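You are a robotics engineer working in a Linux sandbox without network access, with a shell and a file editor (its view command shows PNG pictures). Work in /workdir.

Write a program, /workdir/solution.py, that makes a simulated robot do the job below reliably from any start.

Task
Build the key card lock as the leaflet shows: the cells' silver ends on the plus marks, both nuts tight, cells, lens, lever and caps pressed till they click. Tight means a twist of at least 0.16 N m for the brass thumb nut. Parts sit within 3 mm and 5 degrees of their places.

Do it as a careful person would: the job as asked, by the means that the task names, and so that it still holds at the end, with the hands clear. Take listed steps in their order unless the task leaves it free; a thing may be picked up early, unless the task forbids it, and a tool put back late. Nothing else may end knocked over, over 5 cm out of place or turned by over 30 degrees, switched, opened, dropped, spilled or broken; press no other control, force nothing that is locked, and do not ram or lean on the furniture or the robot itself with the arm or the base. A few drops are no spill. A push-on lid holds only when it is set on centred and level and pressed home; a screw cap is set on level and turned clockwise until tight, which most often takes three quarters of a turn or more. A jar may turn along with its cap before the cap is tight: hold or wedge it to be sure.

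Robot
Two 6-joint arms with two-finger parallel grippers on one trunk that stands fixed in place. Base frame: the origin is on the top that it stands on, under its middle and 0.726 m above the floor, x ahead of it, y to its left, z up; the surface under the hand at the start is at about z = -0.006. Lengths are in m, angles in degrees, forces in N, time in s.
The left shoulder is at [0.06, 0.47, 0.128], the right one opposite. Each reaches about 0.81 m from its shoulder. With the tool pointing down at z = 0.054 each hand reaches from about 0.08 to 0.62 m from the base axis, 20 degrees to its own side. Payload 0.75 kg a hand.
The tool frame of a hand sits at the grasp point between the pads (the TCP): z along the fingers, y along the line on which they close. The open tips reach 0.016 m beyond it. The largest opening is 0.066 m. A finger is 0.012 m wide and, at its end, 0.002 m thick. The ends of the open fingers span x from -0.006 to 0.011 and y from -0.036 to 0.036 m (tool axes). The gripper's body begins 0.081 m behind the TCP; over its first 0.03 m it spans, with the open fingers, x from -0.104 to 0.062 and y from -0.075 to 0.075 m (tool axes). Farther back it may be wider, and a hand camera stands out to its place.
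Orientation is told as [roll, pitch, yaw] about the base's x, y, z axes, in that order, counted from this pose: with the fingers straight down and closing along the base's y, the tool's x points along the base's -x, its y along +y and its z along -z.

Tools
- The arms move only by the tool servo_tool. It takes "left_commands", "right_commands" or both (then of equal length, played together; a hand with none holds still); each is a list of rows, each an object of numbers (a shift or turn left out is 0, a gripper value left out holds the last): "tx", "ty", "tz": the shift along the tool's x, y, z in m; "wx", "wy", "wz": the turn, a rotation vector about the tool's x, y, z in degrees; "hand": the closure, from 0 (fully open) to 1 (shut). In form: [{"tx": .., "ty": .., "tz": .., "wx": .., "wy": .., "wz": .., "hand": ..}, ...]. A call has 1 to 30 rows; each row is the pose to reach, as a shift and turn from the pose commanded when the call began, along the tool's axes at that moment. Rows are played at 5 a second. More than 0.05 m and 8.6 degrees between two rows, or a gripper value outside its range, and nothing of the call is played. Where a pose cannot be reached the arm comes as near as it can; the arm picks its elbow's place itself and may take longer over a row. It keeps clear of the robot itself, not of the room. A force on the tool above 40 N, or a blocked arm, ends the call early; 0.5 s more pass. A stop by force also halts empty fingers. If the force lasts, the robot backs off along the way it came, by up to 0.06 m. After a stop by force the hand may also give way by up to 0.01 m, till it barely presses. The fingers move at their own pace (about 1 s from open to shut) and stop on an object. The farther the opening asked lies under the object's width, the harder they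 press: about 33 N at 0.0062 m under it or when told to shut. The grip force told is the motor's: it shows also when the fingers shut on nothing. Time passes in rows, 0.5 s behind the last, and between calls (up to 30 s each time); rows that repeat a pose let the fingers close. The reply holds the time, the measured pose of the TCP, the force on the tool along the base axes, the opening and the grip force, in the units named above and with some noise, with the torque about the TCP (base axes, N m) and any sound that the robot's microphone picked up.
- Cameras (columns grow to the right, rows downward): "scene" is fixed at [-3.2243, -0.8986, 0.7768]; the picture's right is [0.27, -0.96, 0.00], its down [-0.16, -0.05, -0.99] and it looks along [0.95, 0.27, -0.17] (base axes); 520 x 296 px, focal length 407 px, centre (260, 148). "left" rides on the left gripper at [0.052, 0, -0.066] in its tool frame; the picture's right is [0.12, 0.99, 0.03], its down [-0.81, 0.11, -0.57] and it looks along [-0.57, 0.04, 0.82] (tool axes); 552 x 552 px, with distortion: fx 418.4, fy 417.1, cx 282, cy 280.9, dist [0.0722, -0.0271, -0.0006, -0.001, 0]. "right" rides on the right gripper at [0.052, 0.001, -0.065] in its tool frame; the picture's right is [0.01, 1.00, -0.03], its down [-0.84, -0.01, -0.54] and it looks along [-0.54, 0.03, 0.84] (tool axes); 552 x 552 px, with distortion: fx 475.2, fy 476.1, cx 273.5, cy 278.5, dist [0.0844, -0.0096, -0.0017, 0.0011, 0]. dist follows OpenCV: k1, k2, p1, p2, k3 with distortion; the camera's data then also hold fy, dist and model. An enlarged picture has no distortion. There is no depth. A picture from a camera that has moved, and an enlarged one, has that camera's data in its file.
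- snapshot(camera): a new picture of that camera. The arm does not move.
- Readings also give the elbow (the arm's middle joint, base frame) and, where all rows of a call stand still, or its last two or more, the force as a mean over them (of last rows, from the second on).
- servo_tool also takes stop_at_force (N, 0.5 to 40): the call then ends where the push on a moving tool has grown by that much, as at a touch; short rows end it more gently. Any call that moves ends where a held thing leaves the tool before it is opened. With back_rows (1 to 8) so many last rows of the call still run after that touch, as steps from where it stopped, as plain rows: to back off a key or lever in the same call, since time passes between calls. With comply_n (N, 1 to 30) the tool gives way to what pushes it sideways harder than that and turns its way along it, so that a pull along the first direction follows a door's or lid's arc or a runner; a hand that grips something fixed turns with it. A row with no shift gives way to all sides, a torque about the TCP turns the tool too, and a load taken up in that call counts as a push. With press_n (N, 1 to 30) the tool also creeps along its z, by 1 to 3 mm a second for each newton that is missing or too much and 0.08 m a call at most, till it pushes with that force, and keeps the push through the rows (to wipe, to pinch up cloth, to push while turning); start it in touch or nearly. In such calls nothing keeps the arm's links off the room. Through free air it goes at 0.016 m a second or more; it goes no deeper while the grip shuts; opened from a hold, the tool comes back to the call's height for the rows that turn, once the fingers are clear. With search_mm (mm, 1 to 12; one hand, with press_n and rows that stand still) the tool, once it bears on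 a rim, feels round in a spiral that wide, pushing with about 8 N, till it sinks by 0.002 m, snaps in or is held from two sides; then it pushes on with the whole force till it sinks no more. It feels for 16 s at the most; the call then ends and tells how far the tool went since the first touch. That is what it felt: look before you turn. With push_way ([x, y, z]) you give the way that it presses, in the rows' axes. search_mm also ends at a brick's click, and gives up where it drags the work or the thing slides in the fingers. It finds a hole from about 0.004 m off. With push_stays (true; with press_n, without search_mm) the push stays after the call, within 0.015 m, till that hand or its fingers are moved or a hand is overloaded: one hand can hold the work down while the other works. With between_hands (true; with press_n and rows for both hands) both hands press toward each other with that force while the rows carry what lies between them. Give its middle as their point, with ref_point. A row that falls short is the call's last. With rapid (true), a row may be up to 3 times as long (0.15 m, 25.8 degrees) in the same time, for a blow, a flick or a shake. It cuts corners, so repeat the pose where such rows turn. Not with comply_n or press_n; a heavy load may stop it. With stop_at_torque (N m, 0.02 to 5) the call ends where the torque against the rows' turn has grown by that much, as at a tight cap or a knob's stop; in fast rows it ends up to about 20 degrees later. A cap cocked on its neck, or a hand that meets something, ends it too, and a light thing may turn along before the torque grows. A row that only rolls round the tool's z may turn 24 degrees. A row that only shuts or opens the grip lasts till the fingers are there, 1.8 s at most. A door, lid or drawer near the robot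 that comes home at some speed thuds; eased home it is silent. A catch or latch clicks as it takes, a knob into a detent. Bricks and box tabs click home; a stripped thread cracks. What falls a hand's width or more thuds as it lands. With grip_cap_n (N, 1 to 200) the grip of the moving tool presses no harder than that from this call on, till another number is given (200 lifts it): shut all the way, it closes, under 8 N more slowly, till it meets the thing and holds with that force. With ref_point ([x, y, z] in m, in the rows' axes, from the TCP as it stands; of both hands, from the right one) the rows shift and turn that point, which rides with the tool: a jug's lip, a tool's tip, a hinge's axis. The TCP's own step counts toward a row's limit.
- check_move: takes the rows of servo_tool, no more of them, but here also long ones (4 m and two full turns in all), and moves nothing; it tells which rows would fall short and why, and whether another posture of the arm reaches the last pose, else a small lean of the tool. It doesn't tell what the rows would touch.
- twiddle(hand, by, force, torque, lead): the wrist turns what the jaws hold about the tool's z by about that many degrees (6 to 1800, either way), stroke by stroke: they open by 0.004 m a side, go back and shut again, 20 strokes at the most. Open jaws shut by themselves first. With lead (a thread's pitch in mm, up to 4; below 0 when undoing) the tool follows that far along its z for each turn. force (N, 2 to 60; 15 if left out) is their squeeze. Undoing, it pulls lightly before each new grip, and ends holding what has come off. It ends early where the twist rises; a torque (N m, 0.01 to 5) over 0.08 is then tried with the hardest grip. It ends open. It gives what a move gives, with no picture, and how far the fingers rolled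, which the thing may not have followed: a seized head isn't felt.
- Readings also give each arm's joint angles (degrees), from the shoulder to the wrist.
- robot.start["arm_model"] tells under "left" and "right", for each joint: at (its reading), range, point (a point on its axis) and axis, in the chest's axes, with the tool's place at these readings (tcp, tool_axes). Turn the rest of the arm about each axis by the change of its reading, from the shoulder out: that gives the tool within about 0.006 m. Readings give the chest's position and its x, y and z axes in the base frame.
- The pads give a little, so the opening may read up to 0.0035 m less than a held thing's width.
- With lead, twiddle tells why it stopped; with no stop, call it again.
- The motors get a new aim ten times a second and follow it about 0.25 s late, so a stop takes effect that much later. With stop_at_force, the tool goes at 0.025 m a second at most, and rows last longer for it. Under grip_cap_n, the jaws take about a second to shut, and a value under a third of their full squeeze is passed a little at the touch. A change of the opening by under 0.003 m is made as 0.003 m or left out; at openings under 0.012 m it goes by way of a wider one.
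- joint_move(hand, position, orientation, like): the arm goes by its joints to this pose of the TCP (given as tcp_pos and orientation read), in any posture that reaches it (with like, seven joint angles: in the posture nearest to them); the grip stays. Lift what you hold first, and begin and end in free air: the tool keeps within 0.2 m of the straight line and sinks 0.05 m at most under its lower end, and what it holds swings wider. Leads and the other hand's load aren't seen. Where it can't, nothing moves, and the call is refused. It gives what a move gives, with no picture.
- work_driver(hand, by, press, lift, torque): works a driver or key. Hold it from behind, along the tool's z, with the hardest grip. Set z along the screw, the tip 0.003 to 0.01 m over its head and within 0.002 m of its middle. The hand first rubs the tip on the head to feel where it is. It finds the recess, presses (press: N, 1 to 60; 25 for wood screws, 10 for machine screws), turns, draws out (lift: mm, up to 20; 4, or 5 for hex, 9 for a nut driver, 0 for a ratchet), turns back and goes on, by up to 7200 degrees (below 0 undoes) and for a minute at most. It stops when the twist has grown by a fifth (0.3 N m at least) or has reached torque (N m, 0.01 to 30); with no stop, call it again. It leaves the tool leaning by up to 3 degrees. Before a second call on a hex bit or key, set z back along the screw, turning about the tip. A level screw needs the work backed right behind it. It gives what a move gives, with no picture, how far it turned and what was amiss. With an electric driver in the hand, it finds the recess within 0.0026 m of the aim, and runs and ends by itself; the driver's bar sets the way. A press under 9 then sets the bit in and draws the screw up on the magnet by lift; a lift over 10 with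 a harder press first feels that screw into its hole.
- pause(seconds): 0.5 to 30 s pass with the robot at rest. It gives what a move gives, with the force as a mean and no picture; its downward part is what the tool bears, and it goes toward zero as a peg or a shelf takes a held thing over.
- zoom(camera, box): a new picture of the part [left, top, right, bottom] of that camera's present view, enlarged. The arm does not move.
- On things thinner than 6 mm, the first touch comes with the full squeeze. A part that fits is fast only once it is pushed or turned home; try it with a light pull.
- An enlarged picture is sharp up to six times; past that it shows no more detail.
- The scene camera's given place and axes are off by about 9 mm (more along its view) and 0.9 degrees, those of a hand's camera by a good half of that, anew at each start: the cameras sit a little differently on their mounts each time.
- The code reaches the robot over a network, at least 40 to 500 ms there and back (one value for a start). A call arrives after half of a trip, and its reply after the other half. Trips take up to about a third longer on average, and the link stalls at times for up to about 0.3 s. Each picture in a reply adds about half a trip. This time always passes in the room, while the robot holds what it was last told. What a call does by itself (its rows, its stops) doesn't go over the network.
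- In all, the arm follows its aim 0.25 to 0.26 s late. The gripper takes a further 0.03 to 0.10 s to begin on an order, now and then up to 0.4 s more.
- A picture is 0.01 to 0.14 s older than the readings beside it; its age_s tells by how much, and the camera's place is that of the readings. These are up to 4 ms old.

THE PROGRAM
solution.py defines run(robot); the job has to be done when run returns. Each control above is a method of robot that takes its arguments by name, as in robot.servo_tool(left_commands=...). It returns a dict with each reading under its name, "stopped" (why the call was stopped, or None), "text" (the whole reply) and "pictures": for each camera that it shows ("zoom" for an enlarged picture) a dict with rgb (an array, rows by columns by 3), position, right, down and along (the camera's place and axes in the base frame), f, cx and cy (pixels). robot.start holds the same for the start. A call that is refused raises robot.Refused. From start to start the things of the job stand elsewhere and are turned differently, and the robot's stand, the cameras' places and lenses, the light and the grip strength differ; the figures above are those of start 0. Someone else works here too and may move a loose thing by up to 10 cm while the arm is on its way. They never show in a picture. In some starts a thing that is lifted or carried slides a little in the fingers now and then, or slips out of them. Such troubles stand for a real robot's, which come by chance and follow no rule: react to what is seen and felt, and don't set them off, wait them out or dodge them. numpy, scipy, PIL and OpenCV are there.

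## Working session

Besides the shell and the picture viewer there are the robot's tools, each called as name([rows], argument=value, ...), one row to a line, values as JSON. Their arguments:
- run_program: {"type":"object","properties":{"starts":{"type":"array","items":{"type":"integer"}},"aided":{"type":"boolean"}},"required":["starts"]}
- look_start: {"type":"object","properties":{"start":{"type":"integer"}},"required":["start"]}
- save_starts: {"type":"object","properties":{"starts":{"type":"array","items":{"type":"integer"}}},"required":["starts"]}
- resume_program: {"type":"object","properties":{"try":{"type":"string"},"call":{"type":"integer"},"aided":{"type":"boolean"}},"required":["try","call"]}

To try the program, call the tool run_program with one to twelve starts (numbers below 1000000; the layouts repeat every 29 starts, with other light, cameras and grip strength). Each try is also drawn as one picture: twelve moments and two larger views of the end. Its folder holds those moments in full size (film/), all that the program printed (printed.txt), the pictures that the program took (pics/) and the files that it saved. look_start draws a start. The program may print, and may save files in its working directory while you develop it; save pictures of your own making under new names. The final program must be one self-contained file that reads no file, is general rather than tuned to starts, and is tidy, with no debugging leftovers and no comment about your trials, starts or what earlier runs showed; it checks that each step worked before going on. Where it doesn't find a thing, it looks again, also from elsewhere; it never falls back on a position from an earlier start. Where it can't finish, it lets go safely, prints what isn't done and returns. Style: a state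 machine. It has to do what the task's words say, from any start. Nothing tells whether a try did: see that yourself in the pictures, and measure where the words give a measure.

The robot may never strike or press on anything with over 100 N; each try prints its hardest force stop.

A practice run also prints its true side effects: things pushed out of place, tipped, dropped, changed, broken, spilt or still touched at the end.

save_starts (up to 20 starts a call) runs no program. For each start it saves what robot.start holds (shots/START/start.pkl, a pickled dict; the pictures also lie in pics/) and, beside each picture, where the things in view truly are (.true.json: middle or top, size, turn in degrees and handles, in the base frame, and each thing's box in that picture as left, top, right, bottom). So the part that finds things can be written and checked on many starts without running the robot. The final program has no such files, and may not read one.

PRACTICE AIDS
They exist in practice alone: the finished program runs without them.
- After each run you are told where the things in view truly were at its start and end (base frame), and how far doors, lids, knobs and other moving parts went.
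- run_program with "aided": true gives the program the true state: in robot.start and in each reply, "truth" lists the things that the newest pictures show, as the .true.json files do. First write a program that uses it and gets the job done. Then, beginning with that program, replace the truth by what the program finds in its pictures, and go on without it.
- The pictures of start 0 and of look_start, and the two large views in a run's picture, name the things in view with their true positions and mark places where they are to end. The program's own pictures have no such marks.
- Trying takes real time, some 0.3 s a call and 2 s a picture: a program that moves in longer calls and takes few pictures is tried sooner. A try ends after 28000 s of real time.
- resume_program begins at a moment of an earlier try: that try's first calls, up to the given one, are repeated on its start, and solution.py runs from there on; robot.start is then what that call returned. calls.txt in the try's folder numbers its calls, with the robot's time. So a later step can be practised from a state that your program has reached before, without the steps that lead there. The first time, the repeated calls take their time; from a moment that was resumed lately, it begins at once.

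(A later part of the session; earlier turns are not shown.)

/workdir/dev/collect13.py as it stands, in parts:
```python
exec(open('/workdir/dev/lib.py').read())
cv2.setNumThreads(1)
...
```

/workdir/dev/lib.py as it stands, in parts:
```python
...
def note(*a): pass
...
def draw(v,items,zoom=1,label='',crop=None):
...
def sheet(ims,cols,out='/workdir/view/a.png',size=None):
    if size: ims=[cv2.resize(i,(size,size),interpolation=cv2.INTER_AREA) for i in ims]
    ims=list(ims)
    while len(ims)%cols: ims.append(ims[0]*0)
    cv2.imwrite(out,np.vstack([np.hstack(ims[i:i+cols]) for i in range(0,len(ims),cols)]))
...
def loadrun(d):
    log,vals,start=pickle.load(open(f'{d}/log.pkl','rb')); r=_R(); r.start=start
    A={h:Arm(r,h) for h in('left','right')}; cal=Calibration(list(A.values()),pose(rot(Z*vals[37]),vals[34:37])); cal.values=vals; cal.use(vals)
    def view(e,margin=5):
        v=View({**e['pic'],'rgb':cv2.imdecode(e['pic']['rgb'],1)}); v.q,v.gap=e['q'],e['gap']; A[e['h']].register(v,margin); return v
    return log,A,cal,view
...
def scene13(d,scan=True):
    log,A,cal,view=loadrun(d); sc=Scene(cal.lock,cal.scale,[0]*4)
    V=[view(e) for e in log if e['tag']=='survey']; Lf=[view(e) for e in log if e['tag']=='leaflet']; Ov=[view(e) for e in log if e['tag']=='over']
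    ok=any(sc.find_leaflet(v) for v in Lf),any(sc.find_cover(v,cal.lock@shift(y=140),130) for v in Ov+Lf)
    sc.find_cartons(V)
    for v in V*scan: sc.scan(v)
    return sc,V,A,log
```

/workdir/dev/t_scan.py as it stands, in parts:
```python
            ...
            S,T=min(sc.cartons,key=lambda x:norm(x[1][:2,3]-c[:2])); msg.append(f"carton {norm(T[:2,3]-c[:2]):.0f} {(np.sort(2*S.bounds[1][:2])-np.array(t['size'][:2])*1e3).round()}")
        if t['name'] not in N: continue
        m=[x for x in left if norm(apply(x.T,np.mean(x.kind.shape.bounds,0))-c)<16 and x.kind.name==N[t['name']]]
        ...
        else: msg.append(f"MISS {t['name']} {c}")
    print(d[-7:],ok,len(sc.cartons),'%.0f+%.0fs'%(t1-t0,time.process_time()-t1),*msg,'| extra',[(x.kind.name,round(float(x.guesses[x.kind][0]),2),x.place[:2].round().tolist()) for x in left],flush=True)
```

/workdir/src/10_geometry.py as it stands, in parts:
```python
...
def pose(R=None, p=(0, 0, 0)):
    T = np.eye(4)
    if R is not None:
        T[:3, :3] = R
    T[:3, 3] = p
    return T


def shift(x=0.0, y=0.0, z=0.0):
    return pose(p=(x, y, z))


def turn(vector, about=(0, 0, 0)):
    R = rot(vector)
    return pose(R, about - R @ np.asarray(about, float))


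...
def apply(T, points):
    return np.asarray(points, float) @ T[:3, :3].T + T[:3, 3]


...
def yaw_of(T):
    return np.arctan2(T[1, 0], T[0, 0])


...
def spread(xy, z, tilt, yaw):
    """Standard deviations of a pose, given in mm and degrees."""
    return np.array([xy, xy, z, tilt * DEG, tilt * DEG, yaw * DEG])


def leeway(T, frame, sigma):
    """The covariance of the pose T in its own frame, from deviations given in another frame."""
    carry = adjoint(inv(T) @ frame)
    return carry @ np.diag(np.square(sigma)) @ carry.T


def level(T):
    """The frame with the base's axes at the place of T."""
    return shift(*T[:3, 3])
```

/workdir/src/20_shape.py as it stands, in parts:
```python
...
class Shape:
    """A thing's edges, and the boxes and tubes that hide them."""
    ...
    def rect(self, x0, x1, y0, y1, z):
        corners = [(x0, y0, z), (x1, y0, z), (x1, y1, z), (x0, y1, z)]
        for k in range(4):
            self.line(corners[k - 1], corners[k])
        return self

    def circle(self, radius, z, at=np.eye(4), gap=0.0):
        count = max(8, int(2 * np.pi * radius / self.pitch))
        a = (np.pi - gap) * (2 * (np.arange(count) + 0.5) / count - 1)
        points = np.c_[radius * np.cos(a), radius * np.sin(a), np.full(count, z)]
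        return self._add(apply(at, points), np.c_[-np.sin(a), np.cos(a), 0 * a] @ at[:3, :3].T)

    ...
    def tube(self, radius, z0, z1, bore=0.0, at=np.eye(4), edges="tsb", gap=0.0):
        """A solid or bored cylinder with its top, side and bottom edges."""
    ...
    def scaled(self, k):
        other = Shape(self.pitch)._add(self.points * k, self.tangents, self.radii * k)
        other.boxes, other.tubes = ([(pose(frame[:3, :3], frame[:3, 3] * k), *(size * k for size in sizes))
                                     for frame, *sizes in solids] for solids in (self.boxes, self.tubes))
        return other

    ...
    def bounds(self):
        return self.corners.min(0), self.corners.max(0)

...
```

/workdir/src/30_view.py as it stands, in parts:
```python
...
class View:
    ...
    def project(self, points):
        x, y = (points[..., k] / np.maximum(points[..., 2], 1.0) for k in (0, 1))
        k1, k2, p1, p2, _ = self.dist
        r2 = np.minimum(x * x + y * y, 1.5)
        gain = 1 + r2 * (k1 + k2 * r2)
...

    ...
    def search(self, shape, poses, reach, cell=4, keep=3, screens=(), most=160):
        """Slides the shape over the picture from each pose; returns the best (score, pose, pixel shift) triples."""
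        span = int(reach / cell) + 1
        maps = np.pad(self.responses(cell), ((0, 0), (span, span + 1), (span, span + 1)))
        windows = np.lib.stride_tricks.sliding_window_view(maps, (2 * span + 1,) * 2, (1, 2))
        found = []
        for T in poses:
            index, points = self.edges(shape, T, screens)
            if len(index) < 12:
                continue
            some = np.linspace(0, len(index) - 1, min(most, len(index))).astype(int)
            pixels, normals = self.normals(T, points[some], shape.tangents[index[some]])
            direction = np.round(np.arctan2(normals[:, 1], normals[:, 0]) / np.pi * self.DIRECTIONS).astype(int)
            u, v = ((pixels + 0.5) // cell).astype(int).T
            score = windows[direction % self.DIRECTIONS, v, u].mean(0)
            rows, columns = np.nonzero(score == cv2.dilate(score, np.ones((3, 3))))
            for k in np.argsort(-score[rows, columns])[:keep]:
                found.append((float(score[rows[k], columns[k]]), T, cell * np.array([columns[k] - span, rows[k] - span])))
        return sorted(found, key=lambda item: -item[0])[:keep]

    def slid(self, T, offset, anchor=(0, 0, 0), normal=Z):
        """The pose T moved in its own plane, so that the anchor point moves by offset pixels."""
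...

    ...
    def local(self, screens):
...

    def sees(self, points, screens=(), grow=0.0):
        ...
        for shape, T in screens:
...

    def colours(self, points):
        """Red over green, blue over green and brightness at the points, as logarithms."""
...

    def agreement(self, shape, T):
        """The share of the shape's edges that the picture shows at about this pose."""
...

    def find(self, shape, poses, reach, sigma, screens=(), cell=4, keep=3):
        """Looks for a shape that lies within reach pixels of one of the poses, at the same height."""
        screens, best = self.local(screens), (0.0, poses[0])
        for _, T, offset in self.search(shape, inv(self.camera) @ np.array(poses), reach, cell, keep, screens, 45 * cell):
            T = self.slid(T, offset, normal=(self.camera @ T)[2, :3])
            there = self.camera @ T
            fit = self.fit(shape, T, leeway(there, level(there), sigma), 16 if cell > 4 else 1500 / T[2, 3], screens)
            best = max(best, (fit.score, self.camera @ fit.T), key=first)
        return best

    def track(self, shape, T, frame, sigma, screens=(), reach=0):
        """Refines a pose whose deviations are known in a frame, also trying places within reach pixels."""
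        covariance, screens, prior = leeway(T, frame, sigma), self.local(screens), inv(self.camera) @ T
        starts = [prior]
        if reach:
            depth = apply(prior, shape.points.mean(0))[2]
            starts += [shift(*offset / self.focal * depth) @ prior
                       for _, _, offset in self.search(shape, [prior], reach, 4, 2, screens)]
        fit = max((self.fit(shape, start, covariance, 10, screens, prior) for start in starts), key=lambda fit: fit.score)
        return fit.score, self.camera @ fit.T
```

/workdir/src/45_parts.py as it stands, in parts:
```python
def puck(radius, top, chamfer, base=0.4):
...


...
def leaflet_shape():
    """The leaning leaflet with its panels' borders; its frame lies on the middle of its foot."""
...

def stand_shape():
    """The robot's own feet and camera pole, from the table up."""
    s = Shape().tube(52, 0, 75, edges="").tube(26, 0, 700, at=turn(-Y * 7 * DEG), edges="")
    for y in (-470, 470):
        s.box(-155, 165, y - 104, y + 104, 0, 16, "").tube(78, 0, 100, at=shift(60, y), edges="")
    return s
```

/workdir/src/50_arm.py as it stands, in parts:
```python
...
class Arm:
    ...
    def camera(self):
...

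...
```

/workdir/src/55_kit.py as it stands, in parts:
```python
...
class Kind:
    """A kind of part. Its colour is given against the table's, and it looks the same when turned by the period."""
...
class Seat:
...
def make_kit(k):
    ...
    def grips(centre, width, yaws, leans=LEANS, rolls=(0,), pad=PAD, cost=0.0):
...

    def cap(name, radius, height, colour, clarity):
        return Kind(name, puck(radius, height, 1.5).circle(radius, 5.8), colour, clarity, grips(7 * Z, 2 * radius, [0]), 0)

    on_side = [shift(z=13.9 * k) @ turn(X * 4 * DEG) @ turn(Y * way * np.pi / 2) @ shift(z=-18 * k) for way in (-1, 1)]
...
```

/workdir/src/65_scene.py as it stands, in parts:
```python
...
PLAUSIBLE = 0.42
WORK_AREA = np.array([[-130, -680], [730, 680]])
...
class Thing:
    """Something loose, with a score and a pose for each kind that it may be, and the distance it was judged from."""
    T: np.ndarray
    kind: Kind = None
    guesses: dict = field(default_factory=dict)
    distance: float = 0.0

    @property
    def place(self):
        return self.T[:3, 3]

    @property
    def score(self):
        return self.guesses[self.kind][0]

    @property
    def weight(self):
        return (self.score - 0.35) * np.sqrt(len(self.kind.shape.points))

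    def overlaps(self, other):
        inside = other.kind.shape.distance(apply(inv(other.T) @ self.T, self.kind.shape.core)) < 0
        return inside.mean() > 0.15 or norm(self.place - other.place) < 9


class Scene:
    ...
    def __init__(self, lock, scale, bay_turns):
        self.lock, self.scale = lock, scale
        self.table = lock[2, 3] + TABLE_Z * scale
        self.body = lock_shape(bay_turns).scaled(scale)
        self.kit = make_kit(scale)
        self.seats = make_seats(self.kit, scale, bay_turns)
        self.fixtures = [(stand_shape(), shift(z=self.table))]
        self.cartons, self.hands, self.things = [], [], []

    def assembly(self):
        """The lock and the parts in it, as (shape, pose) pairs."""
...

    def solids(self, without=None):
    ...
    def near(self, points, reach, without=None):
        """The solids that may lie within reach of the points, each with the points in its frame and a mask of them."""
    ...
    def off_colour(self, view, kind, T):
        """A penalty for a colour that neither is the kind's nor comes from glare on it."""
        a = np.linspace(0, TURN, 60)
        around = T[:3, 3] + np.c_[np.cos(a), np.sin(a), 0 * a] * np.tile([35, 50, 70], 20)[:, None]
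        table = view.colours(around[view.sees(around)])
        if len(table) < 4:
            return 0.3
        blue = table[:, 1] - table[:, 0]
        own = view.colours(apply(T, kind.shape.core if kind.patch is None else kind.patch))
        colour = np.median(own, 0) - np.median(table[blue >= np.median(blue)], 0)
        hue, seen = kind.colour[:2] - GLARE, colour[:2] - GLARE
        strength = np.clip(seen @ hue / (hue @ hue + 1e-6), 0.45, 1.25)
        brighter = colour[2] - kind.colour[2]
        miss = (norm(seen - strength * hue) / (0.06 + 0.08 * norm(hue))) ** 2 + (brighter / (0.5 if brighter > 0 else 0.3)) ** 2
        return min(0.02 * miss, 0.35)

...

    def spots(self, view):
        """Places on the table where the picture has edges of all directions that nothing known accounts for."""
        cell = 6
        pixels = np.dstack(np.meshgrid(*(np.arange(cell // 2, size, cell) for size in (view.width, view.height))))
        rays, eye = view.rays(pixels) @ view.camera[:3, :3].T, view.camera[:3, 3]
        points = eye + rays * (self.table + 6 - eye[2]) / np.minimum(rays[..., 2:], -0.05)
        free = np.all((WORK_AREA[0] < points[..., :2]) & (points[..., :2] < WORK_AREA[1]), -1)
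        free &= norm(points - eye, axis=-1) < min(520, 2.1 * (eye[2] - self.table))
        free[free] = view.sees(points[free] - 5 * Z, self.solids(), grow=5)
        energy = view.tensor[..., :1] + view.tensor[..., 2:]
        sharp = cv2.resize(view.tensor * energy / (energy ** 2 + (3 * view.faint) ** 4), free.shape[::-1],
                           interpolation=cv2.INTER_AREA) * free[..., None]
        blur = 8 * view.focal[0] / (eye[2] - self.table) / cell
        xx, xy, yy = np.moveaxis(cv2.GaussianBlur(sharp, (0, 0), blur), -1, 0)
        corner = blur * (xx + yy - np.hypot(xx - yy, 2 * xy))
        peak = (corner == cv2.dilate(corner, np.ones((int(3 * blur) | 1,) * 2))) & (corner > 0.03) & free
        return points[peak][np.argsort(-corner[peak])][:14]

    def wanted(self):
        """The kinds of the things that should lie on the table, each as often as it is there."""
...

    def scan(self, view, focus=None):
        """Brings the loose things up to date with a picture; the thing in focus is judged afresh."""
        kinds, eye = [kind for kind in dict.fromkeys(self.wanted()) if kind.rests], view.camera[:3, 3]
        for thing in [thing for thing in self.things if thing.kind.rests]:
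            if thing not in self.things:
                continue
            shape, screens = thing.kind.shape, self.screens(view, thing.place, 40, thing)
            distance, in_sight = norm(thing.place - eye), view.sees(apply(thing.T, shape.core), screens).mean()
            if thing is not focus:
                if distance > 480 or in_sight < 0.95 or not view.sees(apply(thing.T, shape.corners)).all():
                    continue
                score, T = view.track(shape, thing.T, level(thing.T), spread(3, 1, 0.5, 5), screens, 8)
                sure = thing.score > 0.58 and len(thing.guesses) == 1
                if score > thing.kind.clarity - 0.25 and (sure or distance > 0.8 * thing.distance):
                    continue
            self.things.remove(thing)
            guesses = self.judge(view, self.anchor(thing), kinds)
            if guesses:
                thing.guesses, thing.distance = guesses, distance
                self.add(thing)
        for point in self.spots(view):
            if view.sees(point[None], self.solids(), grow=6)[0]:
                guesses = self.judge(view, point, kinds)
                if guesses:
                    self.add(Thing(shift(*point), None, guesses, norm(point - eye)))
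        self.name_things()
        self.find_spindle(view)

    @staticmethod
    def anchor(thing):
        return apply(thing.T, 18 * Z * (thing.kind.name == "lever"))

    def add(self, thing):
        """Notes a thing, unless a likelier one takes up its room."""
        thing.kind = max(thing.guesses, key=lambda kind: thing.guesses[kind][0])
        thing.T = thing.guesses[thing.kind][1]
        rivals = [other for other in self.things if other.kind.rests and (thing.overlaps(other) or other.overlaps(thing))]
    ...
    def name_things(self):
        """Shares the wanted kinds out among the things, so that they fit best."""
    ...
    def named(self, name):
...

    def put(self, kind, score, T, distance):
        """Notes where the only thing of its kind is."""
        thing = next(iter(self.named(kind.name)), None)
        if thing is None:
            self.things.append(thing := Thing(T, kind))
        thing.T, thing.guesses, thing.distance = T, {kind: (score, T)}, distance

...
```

View /workdir/view/a.png

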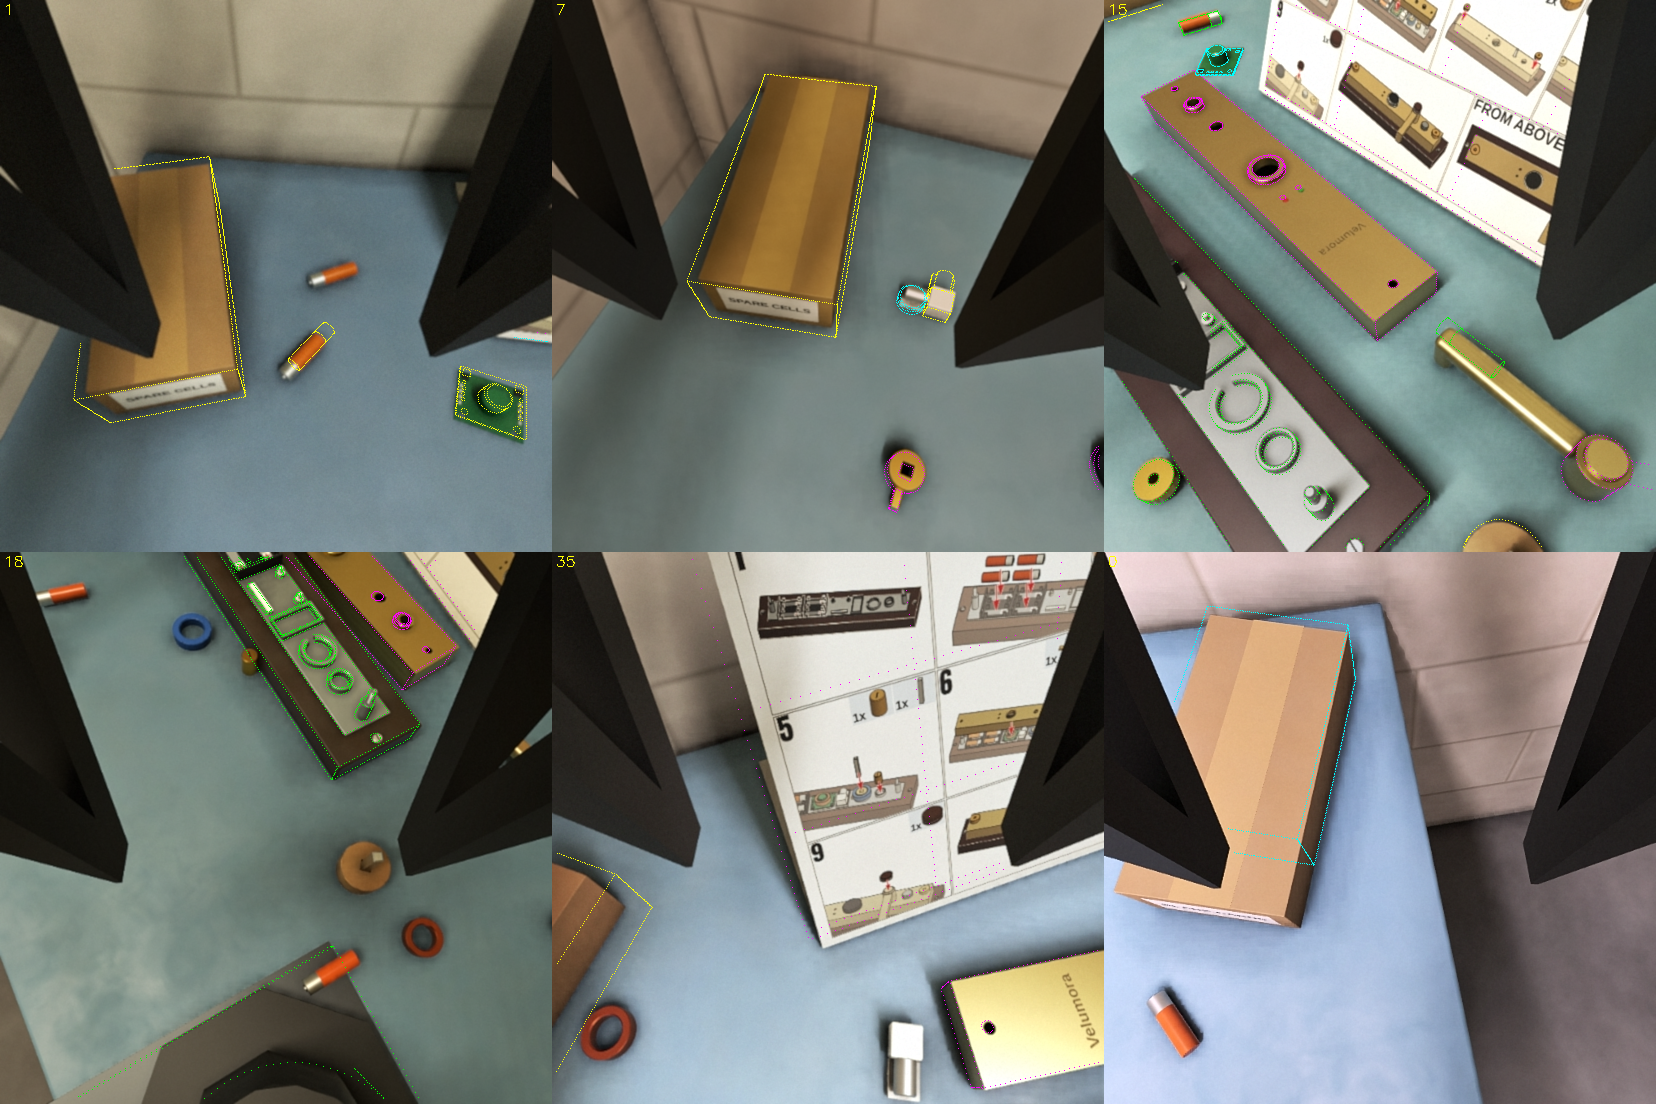

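```bash
cd /workdir/dev; cat > v1.py <<'E'
from lib import *
cv2.setNumThreads(1)
ims=[]
for d in sorted(glob.glob('../runs/013_start*/log.pkl')):
    log,A,cal,view=loadrun(d[:-8]); TT={(t['name'],*t['centre']):t for e in log for t in e['truth']}
    print(d[12:-8],'%.3f'%cal.scale,[(t['name'][:9],(np.array(t['size'])*1e3).astype(int).tolist(),t['centre'][:2],t['yaw'],t['foot_top_z'][0]) for t in TT.values() if 'carton' in t['name'] or 'leaf' in t['name']])
for st in (18,3,1):
    log,A,cal,view=loadrun(f'../runs/013_start{st}')
    for c in ((130,-390,0),(130,390,0)):
        c=np.array(c,float); V=[view(e) for e in log if e['tag']=='survey']
        v=min((v for v in V if v.sees(c[None])[0]),key=lambda v:norm(v.project(apply(inv(v.camera),c))-(276,330)))
        s=Shape(4); y=470*np.sign(c[1]); s.rect(-155,162,y-102,y+102,0).circle(90,10,shift(60,y)).circle(70,40,shift(60,y))
        v.rgb=(255*(v.rgb/255)**.55).astype(np.uint8)
        ims.append(draw(v,[(s,inv(v.camera))],1,str(st)))
sheet(ims,3)
E
python v1.py
```

```text
start0 0.932 [('carton of', [114, 230, 58], [0.496, -0.49], -115.0, -0.006), ('card lock', [406, 186, 257], [0.6, 0.074], -100.0, -0.006), ('carton of', [107, 225, 57], [0.539, 0.577], -117.0, -0.006)]
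start1 1.011 []
start12 0.948 []
start15 1.024 [('carton of', [110, 230, 56], [0.446, -0.478], -83.0, -0.002), ('card lock', [407, 187, 257], [0.607, 0.051], -88.0, -0.002), ('carton of', [115, 236, 63], [0.497, 0.589], -104.0, -0.002)]
start18 0.955 []
start23 0.929 [('carton of', [119, 237, 63], [0.487, -0.479], -46.0, -0.002), ('card lock', [434, 199, 274], [0.586, -0.039], -91.0, -0.002), ('carton of', [102, 240, 63], [0.552, 0.592], -95.0, -0.002)]
start3 1.008 []
start34 0.979 [('carton of', [118, 243, 60], [0.491, -0.465], -83.0, -0.007), ('card lock', [393, 180, 248], [0.598, 0.043], -86.0, -0.007), ('carton of', [103, 227, 58], [0.515, 0.502], -73.0, -0.007)]
start35 1.027 [('carton of', [111, 255, 64], [0.482, -0.468], -90.0, -0.002), ('card lock', [412, 189, 260], [0.563, 0.084], -94.0, -0.002), ('carton of', [110, 233, 65], [0.532, 0.549], -133.0, -0.002)]
start4 0.923 [('carton of', [103, 226, 64], [0.481, 0.433], -76.0, -0.002)]
start7 1.006 []
```

View /workdir/view/a.png

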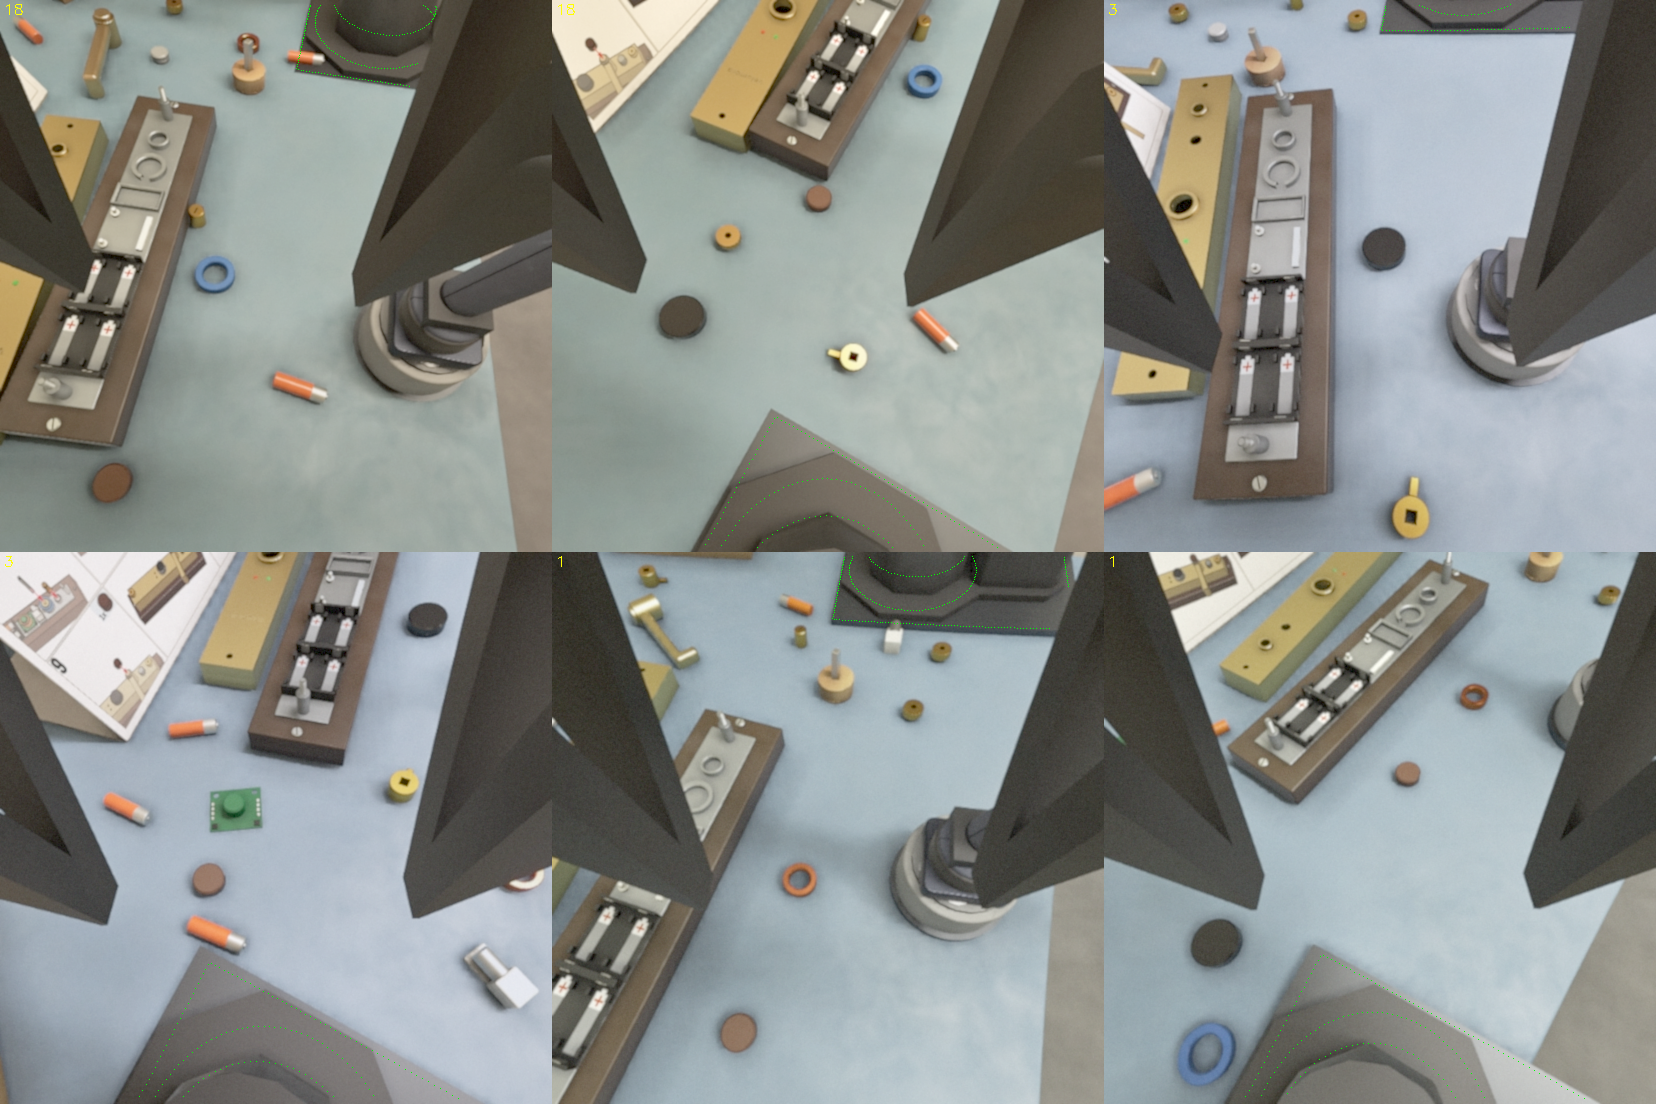

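```bash
cd /workdir; python - <<'E'
p='/workdir/src/45_parts.py'; s=open(p).read()
i=s.index('def stand_shape')
s=s[:i]+'''def stand_shape():
    """The robot's own feet and camera pole, in the base frame."""
    s = Shape().tube(52, -15, 72, edges="").tube(26, 0, 700, at=turn(-Y * 7 * DEG), edges="")
    for y in (-470, 470):
        s.tube(92, -15, 14, at=shift(60, y), edges="").tube(72, 0, 95, at=shift(60, y), edges="")
        s.box(-150, 60, y - 75, y + 75, -15, 70, "")
    return s


'''
open(p,'w').write(s)
p='/workdir/src/55_kit.py'; s=open(p).read()
s=s.replace('''        return Kind(name, puck(radius, height, 1.5).circle(radius, 5.8), colour, clarity, grips(7 * Z, 2 * radius, [0]), 0)
''','''        return Kind(name, puck(radius, height, 1.5).circle(radius, 5.8), colour, clarity, grips(7 * Z, 2 * radius, [0]), 0,
                    patch=k * (height * Z + 6.5 * np.array([X, Y, 0 * X, -X, -Y])))
''')
open(p,'w').write(s)
p='/workdir/src/30_view.py'; s=open(p).read()
i=s.index('    def find(self'); j=s.index('    def track(')
s=s[:i]+'''    def find(self, shape, poses, reach, sigma, screens=(), cell=4, keep=3):
        """Scores and poses, best first, of a shape that lies within reach pixels of one of the poses, at their height."""
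        screens, found = self.local(screens), [(0.0, poses[0])]
        for _, T, offset in self.search(shape, inv(self.camera) @ np.array(poses), reach, cell, keep, screens, 45 * cell):
            T = self.slid(T, offset, normal=(self.camera @ T)[2, :3])
            there = self.camera @ T
            fit = self.fit(shape, T, leeway(there, level(there), sigma), 16 if cell > 4 else 2200 / T[2, 3], screens)
            found.append((fit.score, self.camera @ fit.T))
        return sorted(found, key=first, reverse=True)[:keep]

'''+s[j:]
s=s.replace('''            score = windows[direction % self.DIRECTIONS, v, u].mean(0)
''','''            score = windows[direction % self.DIRECTIONS, v, u].mean(0) * len(index) ** 0.25
''')
open(p,'w').write(s)
p='/workdir/src/65_scene.py'; s=open(p).read()
s=s.replace("[(stand_shape(), shift(z=self.table))]","[(stand_shape(), np.eye(4))]")
i=s.index('        miss = (norm(seen - strength'); j=s.index('    def spots(')
s=s[:i]+'''        blemish = 0 if kind.patch is None else own[2, 2] - own[:, 2].mean()
        misses = (norm(seen - strength * hue) / (0.06 + 0.08 * norm(hue)), brighter / (0.5 if brighter > 0 else 0.3),
                  blemish / 0.12)
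        return min(0.02 * norm(misses) ** 2, 0.35)

    def merit(self, view, kind, score, T, screens):
        """How likely it is that a part is there, from its edges' score, its colour and how much of it is in sight."""
        in_sight = view.sees(apply(T, kind.shape.core), screens).mean()
        return 0.3 + (score + 0.35 - kind.clarity - self.off_colour(view, kind, T)) * in_sight ** 2

    def judge(self, view, point, kinds):
        """The merit and pose of each kind, as it would lie over this point of the table."""
        screens, sigma, guesses = self.screens(view, point, 25), spread(5, 1.5, 0.5, 10), {}
        for kind in kinds:
            turning = kind.period or TURN * (kind.axis[2] == 0) or 1e-3
            yaws = np.arange(0, turning, (8 if kind.name == "lever" else 15) * DEG)
            poses = [pose(rot(Z * yaw), (*point[:2], self.table)) @ rest for yaw in yaws for rest in kind.rests]
            reach = (10 + kind.shape.bounds[1][:2].max()) * view.focal[0] / norm(point - view.camera[:3, 3])
            found = view.find(kind.shape, poses, reach, sigma, keep=min(6, 2 * len(poses)))
            if found[0][0] < kind.clarity - 0.4:
                continue
            _, T = max(((self.merit(view, kind, score, T, screens), T) for score, T in found), key=first)
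            turns = [turn(Z * yaw, T[:3, 3]) @ T for yaw in (yaws if len(kind.rests) == 1 else [0])]
            starts = [T] + sorted(turns[1:], key=lambda T: view.agreement(kind.shape, T))[-2:]
            tried = [view.track(kind.shape, T, level(T), sigma, screens) for T in starts]
            guesses[kind] = max(((self.merit(view, kind, score, T, screens), T) for score, T in tried), key=first)
        return {kind: guess for kind, guess in guesses.items() if guess[0] > PLAUSIBLE}

'''+s[j:]
i=s.index('    def scan('); j=s.index('    @staticmethod')
s=s[:i]+'''    def scan(self, view, focus=None):
        """Brings the loose things up to date with a picture; the thing in focus is judged afresh."""
        kinds = [kind for kind in dict.fromkeys(self.wanted()) if kind.rests]
        for thing in list(self.things):
            if thing.kind.rests and thing in self.things:
                self.revisit(view, thing, kinds, thing is focus)
        for point in self.spots(view):
            if view.sees(point[None], self.solids(), grow=6)[0] and (guesses := self.judge(view, point, kinds)):
                self.add(Thing(shift(*point), None, guesses))
        self.name_things()
        self.find_spindle(view)

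    def revisit(self, view, thing, kinds, afresh):
        """Judges a thing again if it is doubtful, and forgets it if it is gone."""
        if not afresh:
            shape, screens = thing.kind.shape, self.screens(view, thing.place, 40, thing)
            if (norm(thing.place - view.camera[:3, 3]) > 480 or not view.sees(apply(thing.T, shape.corners)).all()
                    or view.sees(apply(thing.T, shape.core), screens).mean() < 0.95):
                return
            score, _ = view.track(shape, thing.T, level(thing.T), spread(3, 1, 0.5, 5), screens, 8)
            afresh = score < thing.kind.clarity - 0.3
            if thing.sure and not afresh:
                return
        self.things.remove(thing)
        guesses = self.judge(view, self.anchor(thing), kinds)
        if afresh or max(map(first, guesses.values()), default=0) > thing.score:
            thing.guesses = guesses
        if thing.guesses:
            self.add(thing)

'''+s[j:]
s=s.replace('''    @property
    def weight(self):''','''    @property
    def sure(self):
        others = [score for kind, (score, _) in self.guesses.items() if kind is not self.kind]
        return self.score > max(others, default=0.46) + 0.14

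    @property
    def weight(self):''')
s=s.replace('''    """Something loose, with a score and a pose for each kind that it may be, and the distance it was judged from."""''','''    """Something loose, with a merit and a pose for each kind that it may be."""''').replace("    distance: float = 0.0\n","")
i=s.index('    def put(')
s=s[:i]+'''    def put(self, kind, score, T):
        """Notes where the only thing of its kind is."""
        thing = next(iter(self.named(kind.name)), None)
        if thing is None:
            self.things.append(thing := Thing(T, kind))
        thing.T, thing.guesses = T, {kind: (score, T)}

    def find_spindle(self, view):
        """Looks for the spindle in its holder; once it is known, only from close by."""
        kind, farthest = self.kit["spindle"], 250 if self.named("spindle") else 600
        for holder in self.named("holder")[:kind in self.wanted()]:
            T = shift(*holder.place + 4 * self.scale * Z)
            if view.sees(apply(T, kind.shape.corners)).all() and norm(holder.place - view.camera[:3, 3]) < farthest:
                screens, sigma = [(holder.kind.shape, holder.T)], spread(0.7, 1, 1.5, 10)
                tried = [view.track(kind.shape, T @ turn(Z * a * DEG), T, sigma, screens) for a in range(0, 90, 15)]
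                score, T = max(tried, key=first)
                if score > 0.3:
                    self.put(kind, score + 0.1, T)

    def find_cover(self, view, near, reach):
        kind, screens = self.kit["cover"], self.assembly()[:1]
        poses = [pose(rot(Z * (yaw_of(near) + a * DEG)), (*near[:2, 3], self.table)) for a in range(-39, 40, 3)]
        _, T = view.find(kind.shape, poses, reach, spread(20, 2, 0.5, 5), screens, cell=8, keep=4)[0]
        tried = [view.track(kind.shape, T, T, spread(3, 1, 0.4, 2), screens) for T in (T, T @ turn(Z * np.pi))]
        score, T = max(tried, key=first)
        note("cover", [t[0] for t in tried])
        found = score > 0.45 and view.sees(apply(T, kind.shape.core)).mean() > 0.6
        if found:
            self.put(kind, score, T)
        return found

    def find_leaflet(self, views):
        """Notes the leaflet, which stands behind the lock, at the size and pose that the views agree on best."""
        poses = [self.lock @ pose(rot(Z * a * DEG), (0, 225, TABLE_Z * self.scale)) for a in range(-27, 28, 3)]
        points, found = apply(poses[9], leaflet_shape().points), []
        views = sorted(views, key=lambda view: -view.sees(points).sum())[:6]
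        for view, size in itertools.product(views[:3], (0.95, 0.99, 1.03, 1.07)):
            shape = leaflet_shape().scaled(size)
            _, T = view.find(shape, poses, 130, spread(30, 3, 1, 5), cell=8, keep=2)[0]
            found.append((np.mean([other.agreement(shape, T) for other in views]), shape, T))
        note("leaflet", max(found, key=first)[0], max(found, key=first)[2][:3, 3])
        self.fixtures[1:] = [max(found, key=first)[1:]]

    def find_cartons(self, views):
        """Boxes round the wide places that look brown, in all views, both on the table and at a carton's height."""
        cell, top = 4, self.table + 58
        x, y = (np.arange(low, high + 60, cell) for low, high in (WORK_AREA + [[280, -60], [0, 0]]).T)
        mask = np.ones((len(y), len(x)), np.uint8)
        for z in (self.table + 4, top):
            points = np.stack(np.meshgrid(x, y, [z]), -1).reshape(-1, 3)
            seen, brown = np.zeros((2, len(points)))
            for view in views:
                shown = view.sees(points, self.fixtures)
                red, blue, bright = view.colours(points[shown]).T
                seen[shown] += 1
                brown[shown] += red - blue > (np.where(bright > 5.2, 0.2, 0.38) if z == top else 0.03)
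            mask &= (brown > (0.7 if z == top else 0.55) * seen - (z < top) * 0.1).reshape(mask.shape)
        mask = cv2.morphologyEx(mask, cv2.MORPH_CLOSE, np.ones((3, 3)))
        mask = cv2.morphologyEx(mask, cv2.MORPH_OPEN, cv2.getStructuringElement(cv2.MORPH_ELLIPSE, (19, 19)))
        self.cartons = []
        for outline in cv2.findContours(mask, cv2.RETR_EXTERNAL, cv2.CHAIN_APPROX_SIMPLE)[0]:
            (u, v), sides, angle = cv2.minAreaRect(outline)
            a, b = np.array(sides) * cell / 2 + 2
            self.cartons.append((Shape().box(-a, a, -b, b, -58, 8),
                                 pose(rot(Z * angle * DEG), (x[0] + cell * u, y[0] + cell * v, top))))


'''
open(p,'w').write(s)
for p in('/workdir/dev/t_scan.py','/workdir/dev/lib.py'):
    s=open(p).read(); s=s.replace("any(sc.find_leaflet(v) for v in Lf)","sc.find_leaflet(Lf+Ov+V)"); open(p,'w').write(s)
p='/workdir/dev/t_scan.py'; s=open(p).read()
s=s.replace("        if t['name'] not in N","        if 'leaflet' in t['name']: S,T=sc.fixtures[1]; msg.append(f'leaf {apply(inv(T),c).round()}')\n        if t['name'] not in N")
s=s.replace("    print(d[-7:]","    pickle.dump((sc,A),open(f'/tmp/scene{d.split(\"start\")[1]}.pkl','wb'))\n    print(d[-7:]")
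open(p,'w').write(s)
E
cd dev; cat > t_all.sh <<'E'
(python t_scan.py ../runs/013_start{0,1,3,4,7,12} > /tmp/a.txt &  python t_scan.py ../runs/013_start{15,18,23,34,35} > /tmp/b.txt; wait); cat /tmp/a.txt /tmp/b.txt
E
bash t_all.sh
```

```text
_start0 (None, True) 2 3+50s carton 29 [ -3. -60.] leaf [  3. 102. 120.] carton 8 [4. 1.] | extra [('cell', 0.47, [515.0, -620.0]), ('lever', 0.44, [428.0, -636.0]), ('cell', 0.44, [574.0, -645.0]), ('cell', 0.43, [478.0, -635.0]), ('cell', 0.55, [385.0, -475.0])]
_start1 (None, True) 2 3+38s MISS orange lock cell [521. 416.  -2.] | extra [('lever cap', 0.69, [171.0, 155.0]), ('holder', 0.61, [142.0, -245.0]), ('cell', 0.46, [535.0, 404.0])]
_start3 (None, True) 3 2+31s MISS reader coil [-40. 193.   3.] | extra [('lever cap', 0.63, [197.0, 309.0]), ('holder', 0.75, [297.0, -290.0])]
_start4 (None, True) 2 2+38s carton 1 [6. 6.] | extra []
_start7 (None, True) 3 2+43s | extra [('holder', 0.67, [226.0, -197.0]), ('lever cap', 0.7, [358.0, 307.0]), ('cell', 0.45, [263.0, -528.0]), ('lever', 0.46, [250.0, -448.0]), ('key cylinder', 0.56, [99.0, -350.0])]
start12 (None, True) 2 2+35s | extra [('holder', 0.72, [240.0, -131.0]), ('lever cap', 0.64, [264.0, -372.0])]
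start15 (None, True) 3 3+31s carton 8 [4. 2.] leaf [ -1.  93. 125.] carton 7 [8. 8.] | extra [('cell', 0.43, [415.0, -165.0]), ('cell', 0.45, [514.0, 224.0])]
start18 (None, True) 3 3+37s | extra [('holder', 0.75, [221.0, -323.0]), ('cell', 0.5, [409.0, -283.0])]
start23 (None, True) 2 2+35s carton 6 [4. 2.] leaf [  4. 101. 129.] carton 8 [8. 7.] | extra []
start34 (None, True) 3 2+27s carton 3 [5. 6.] leaf [ -4.  87. 115.] carton 5 [6. 6.] | extra []
start35 (None, True) 2 2+46s carton 3 [1. 9.] leaf [  5. 103. 113.] carton 6 [12.  7.] | extra []
```

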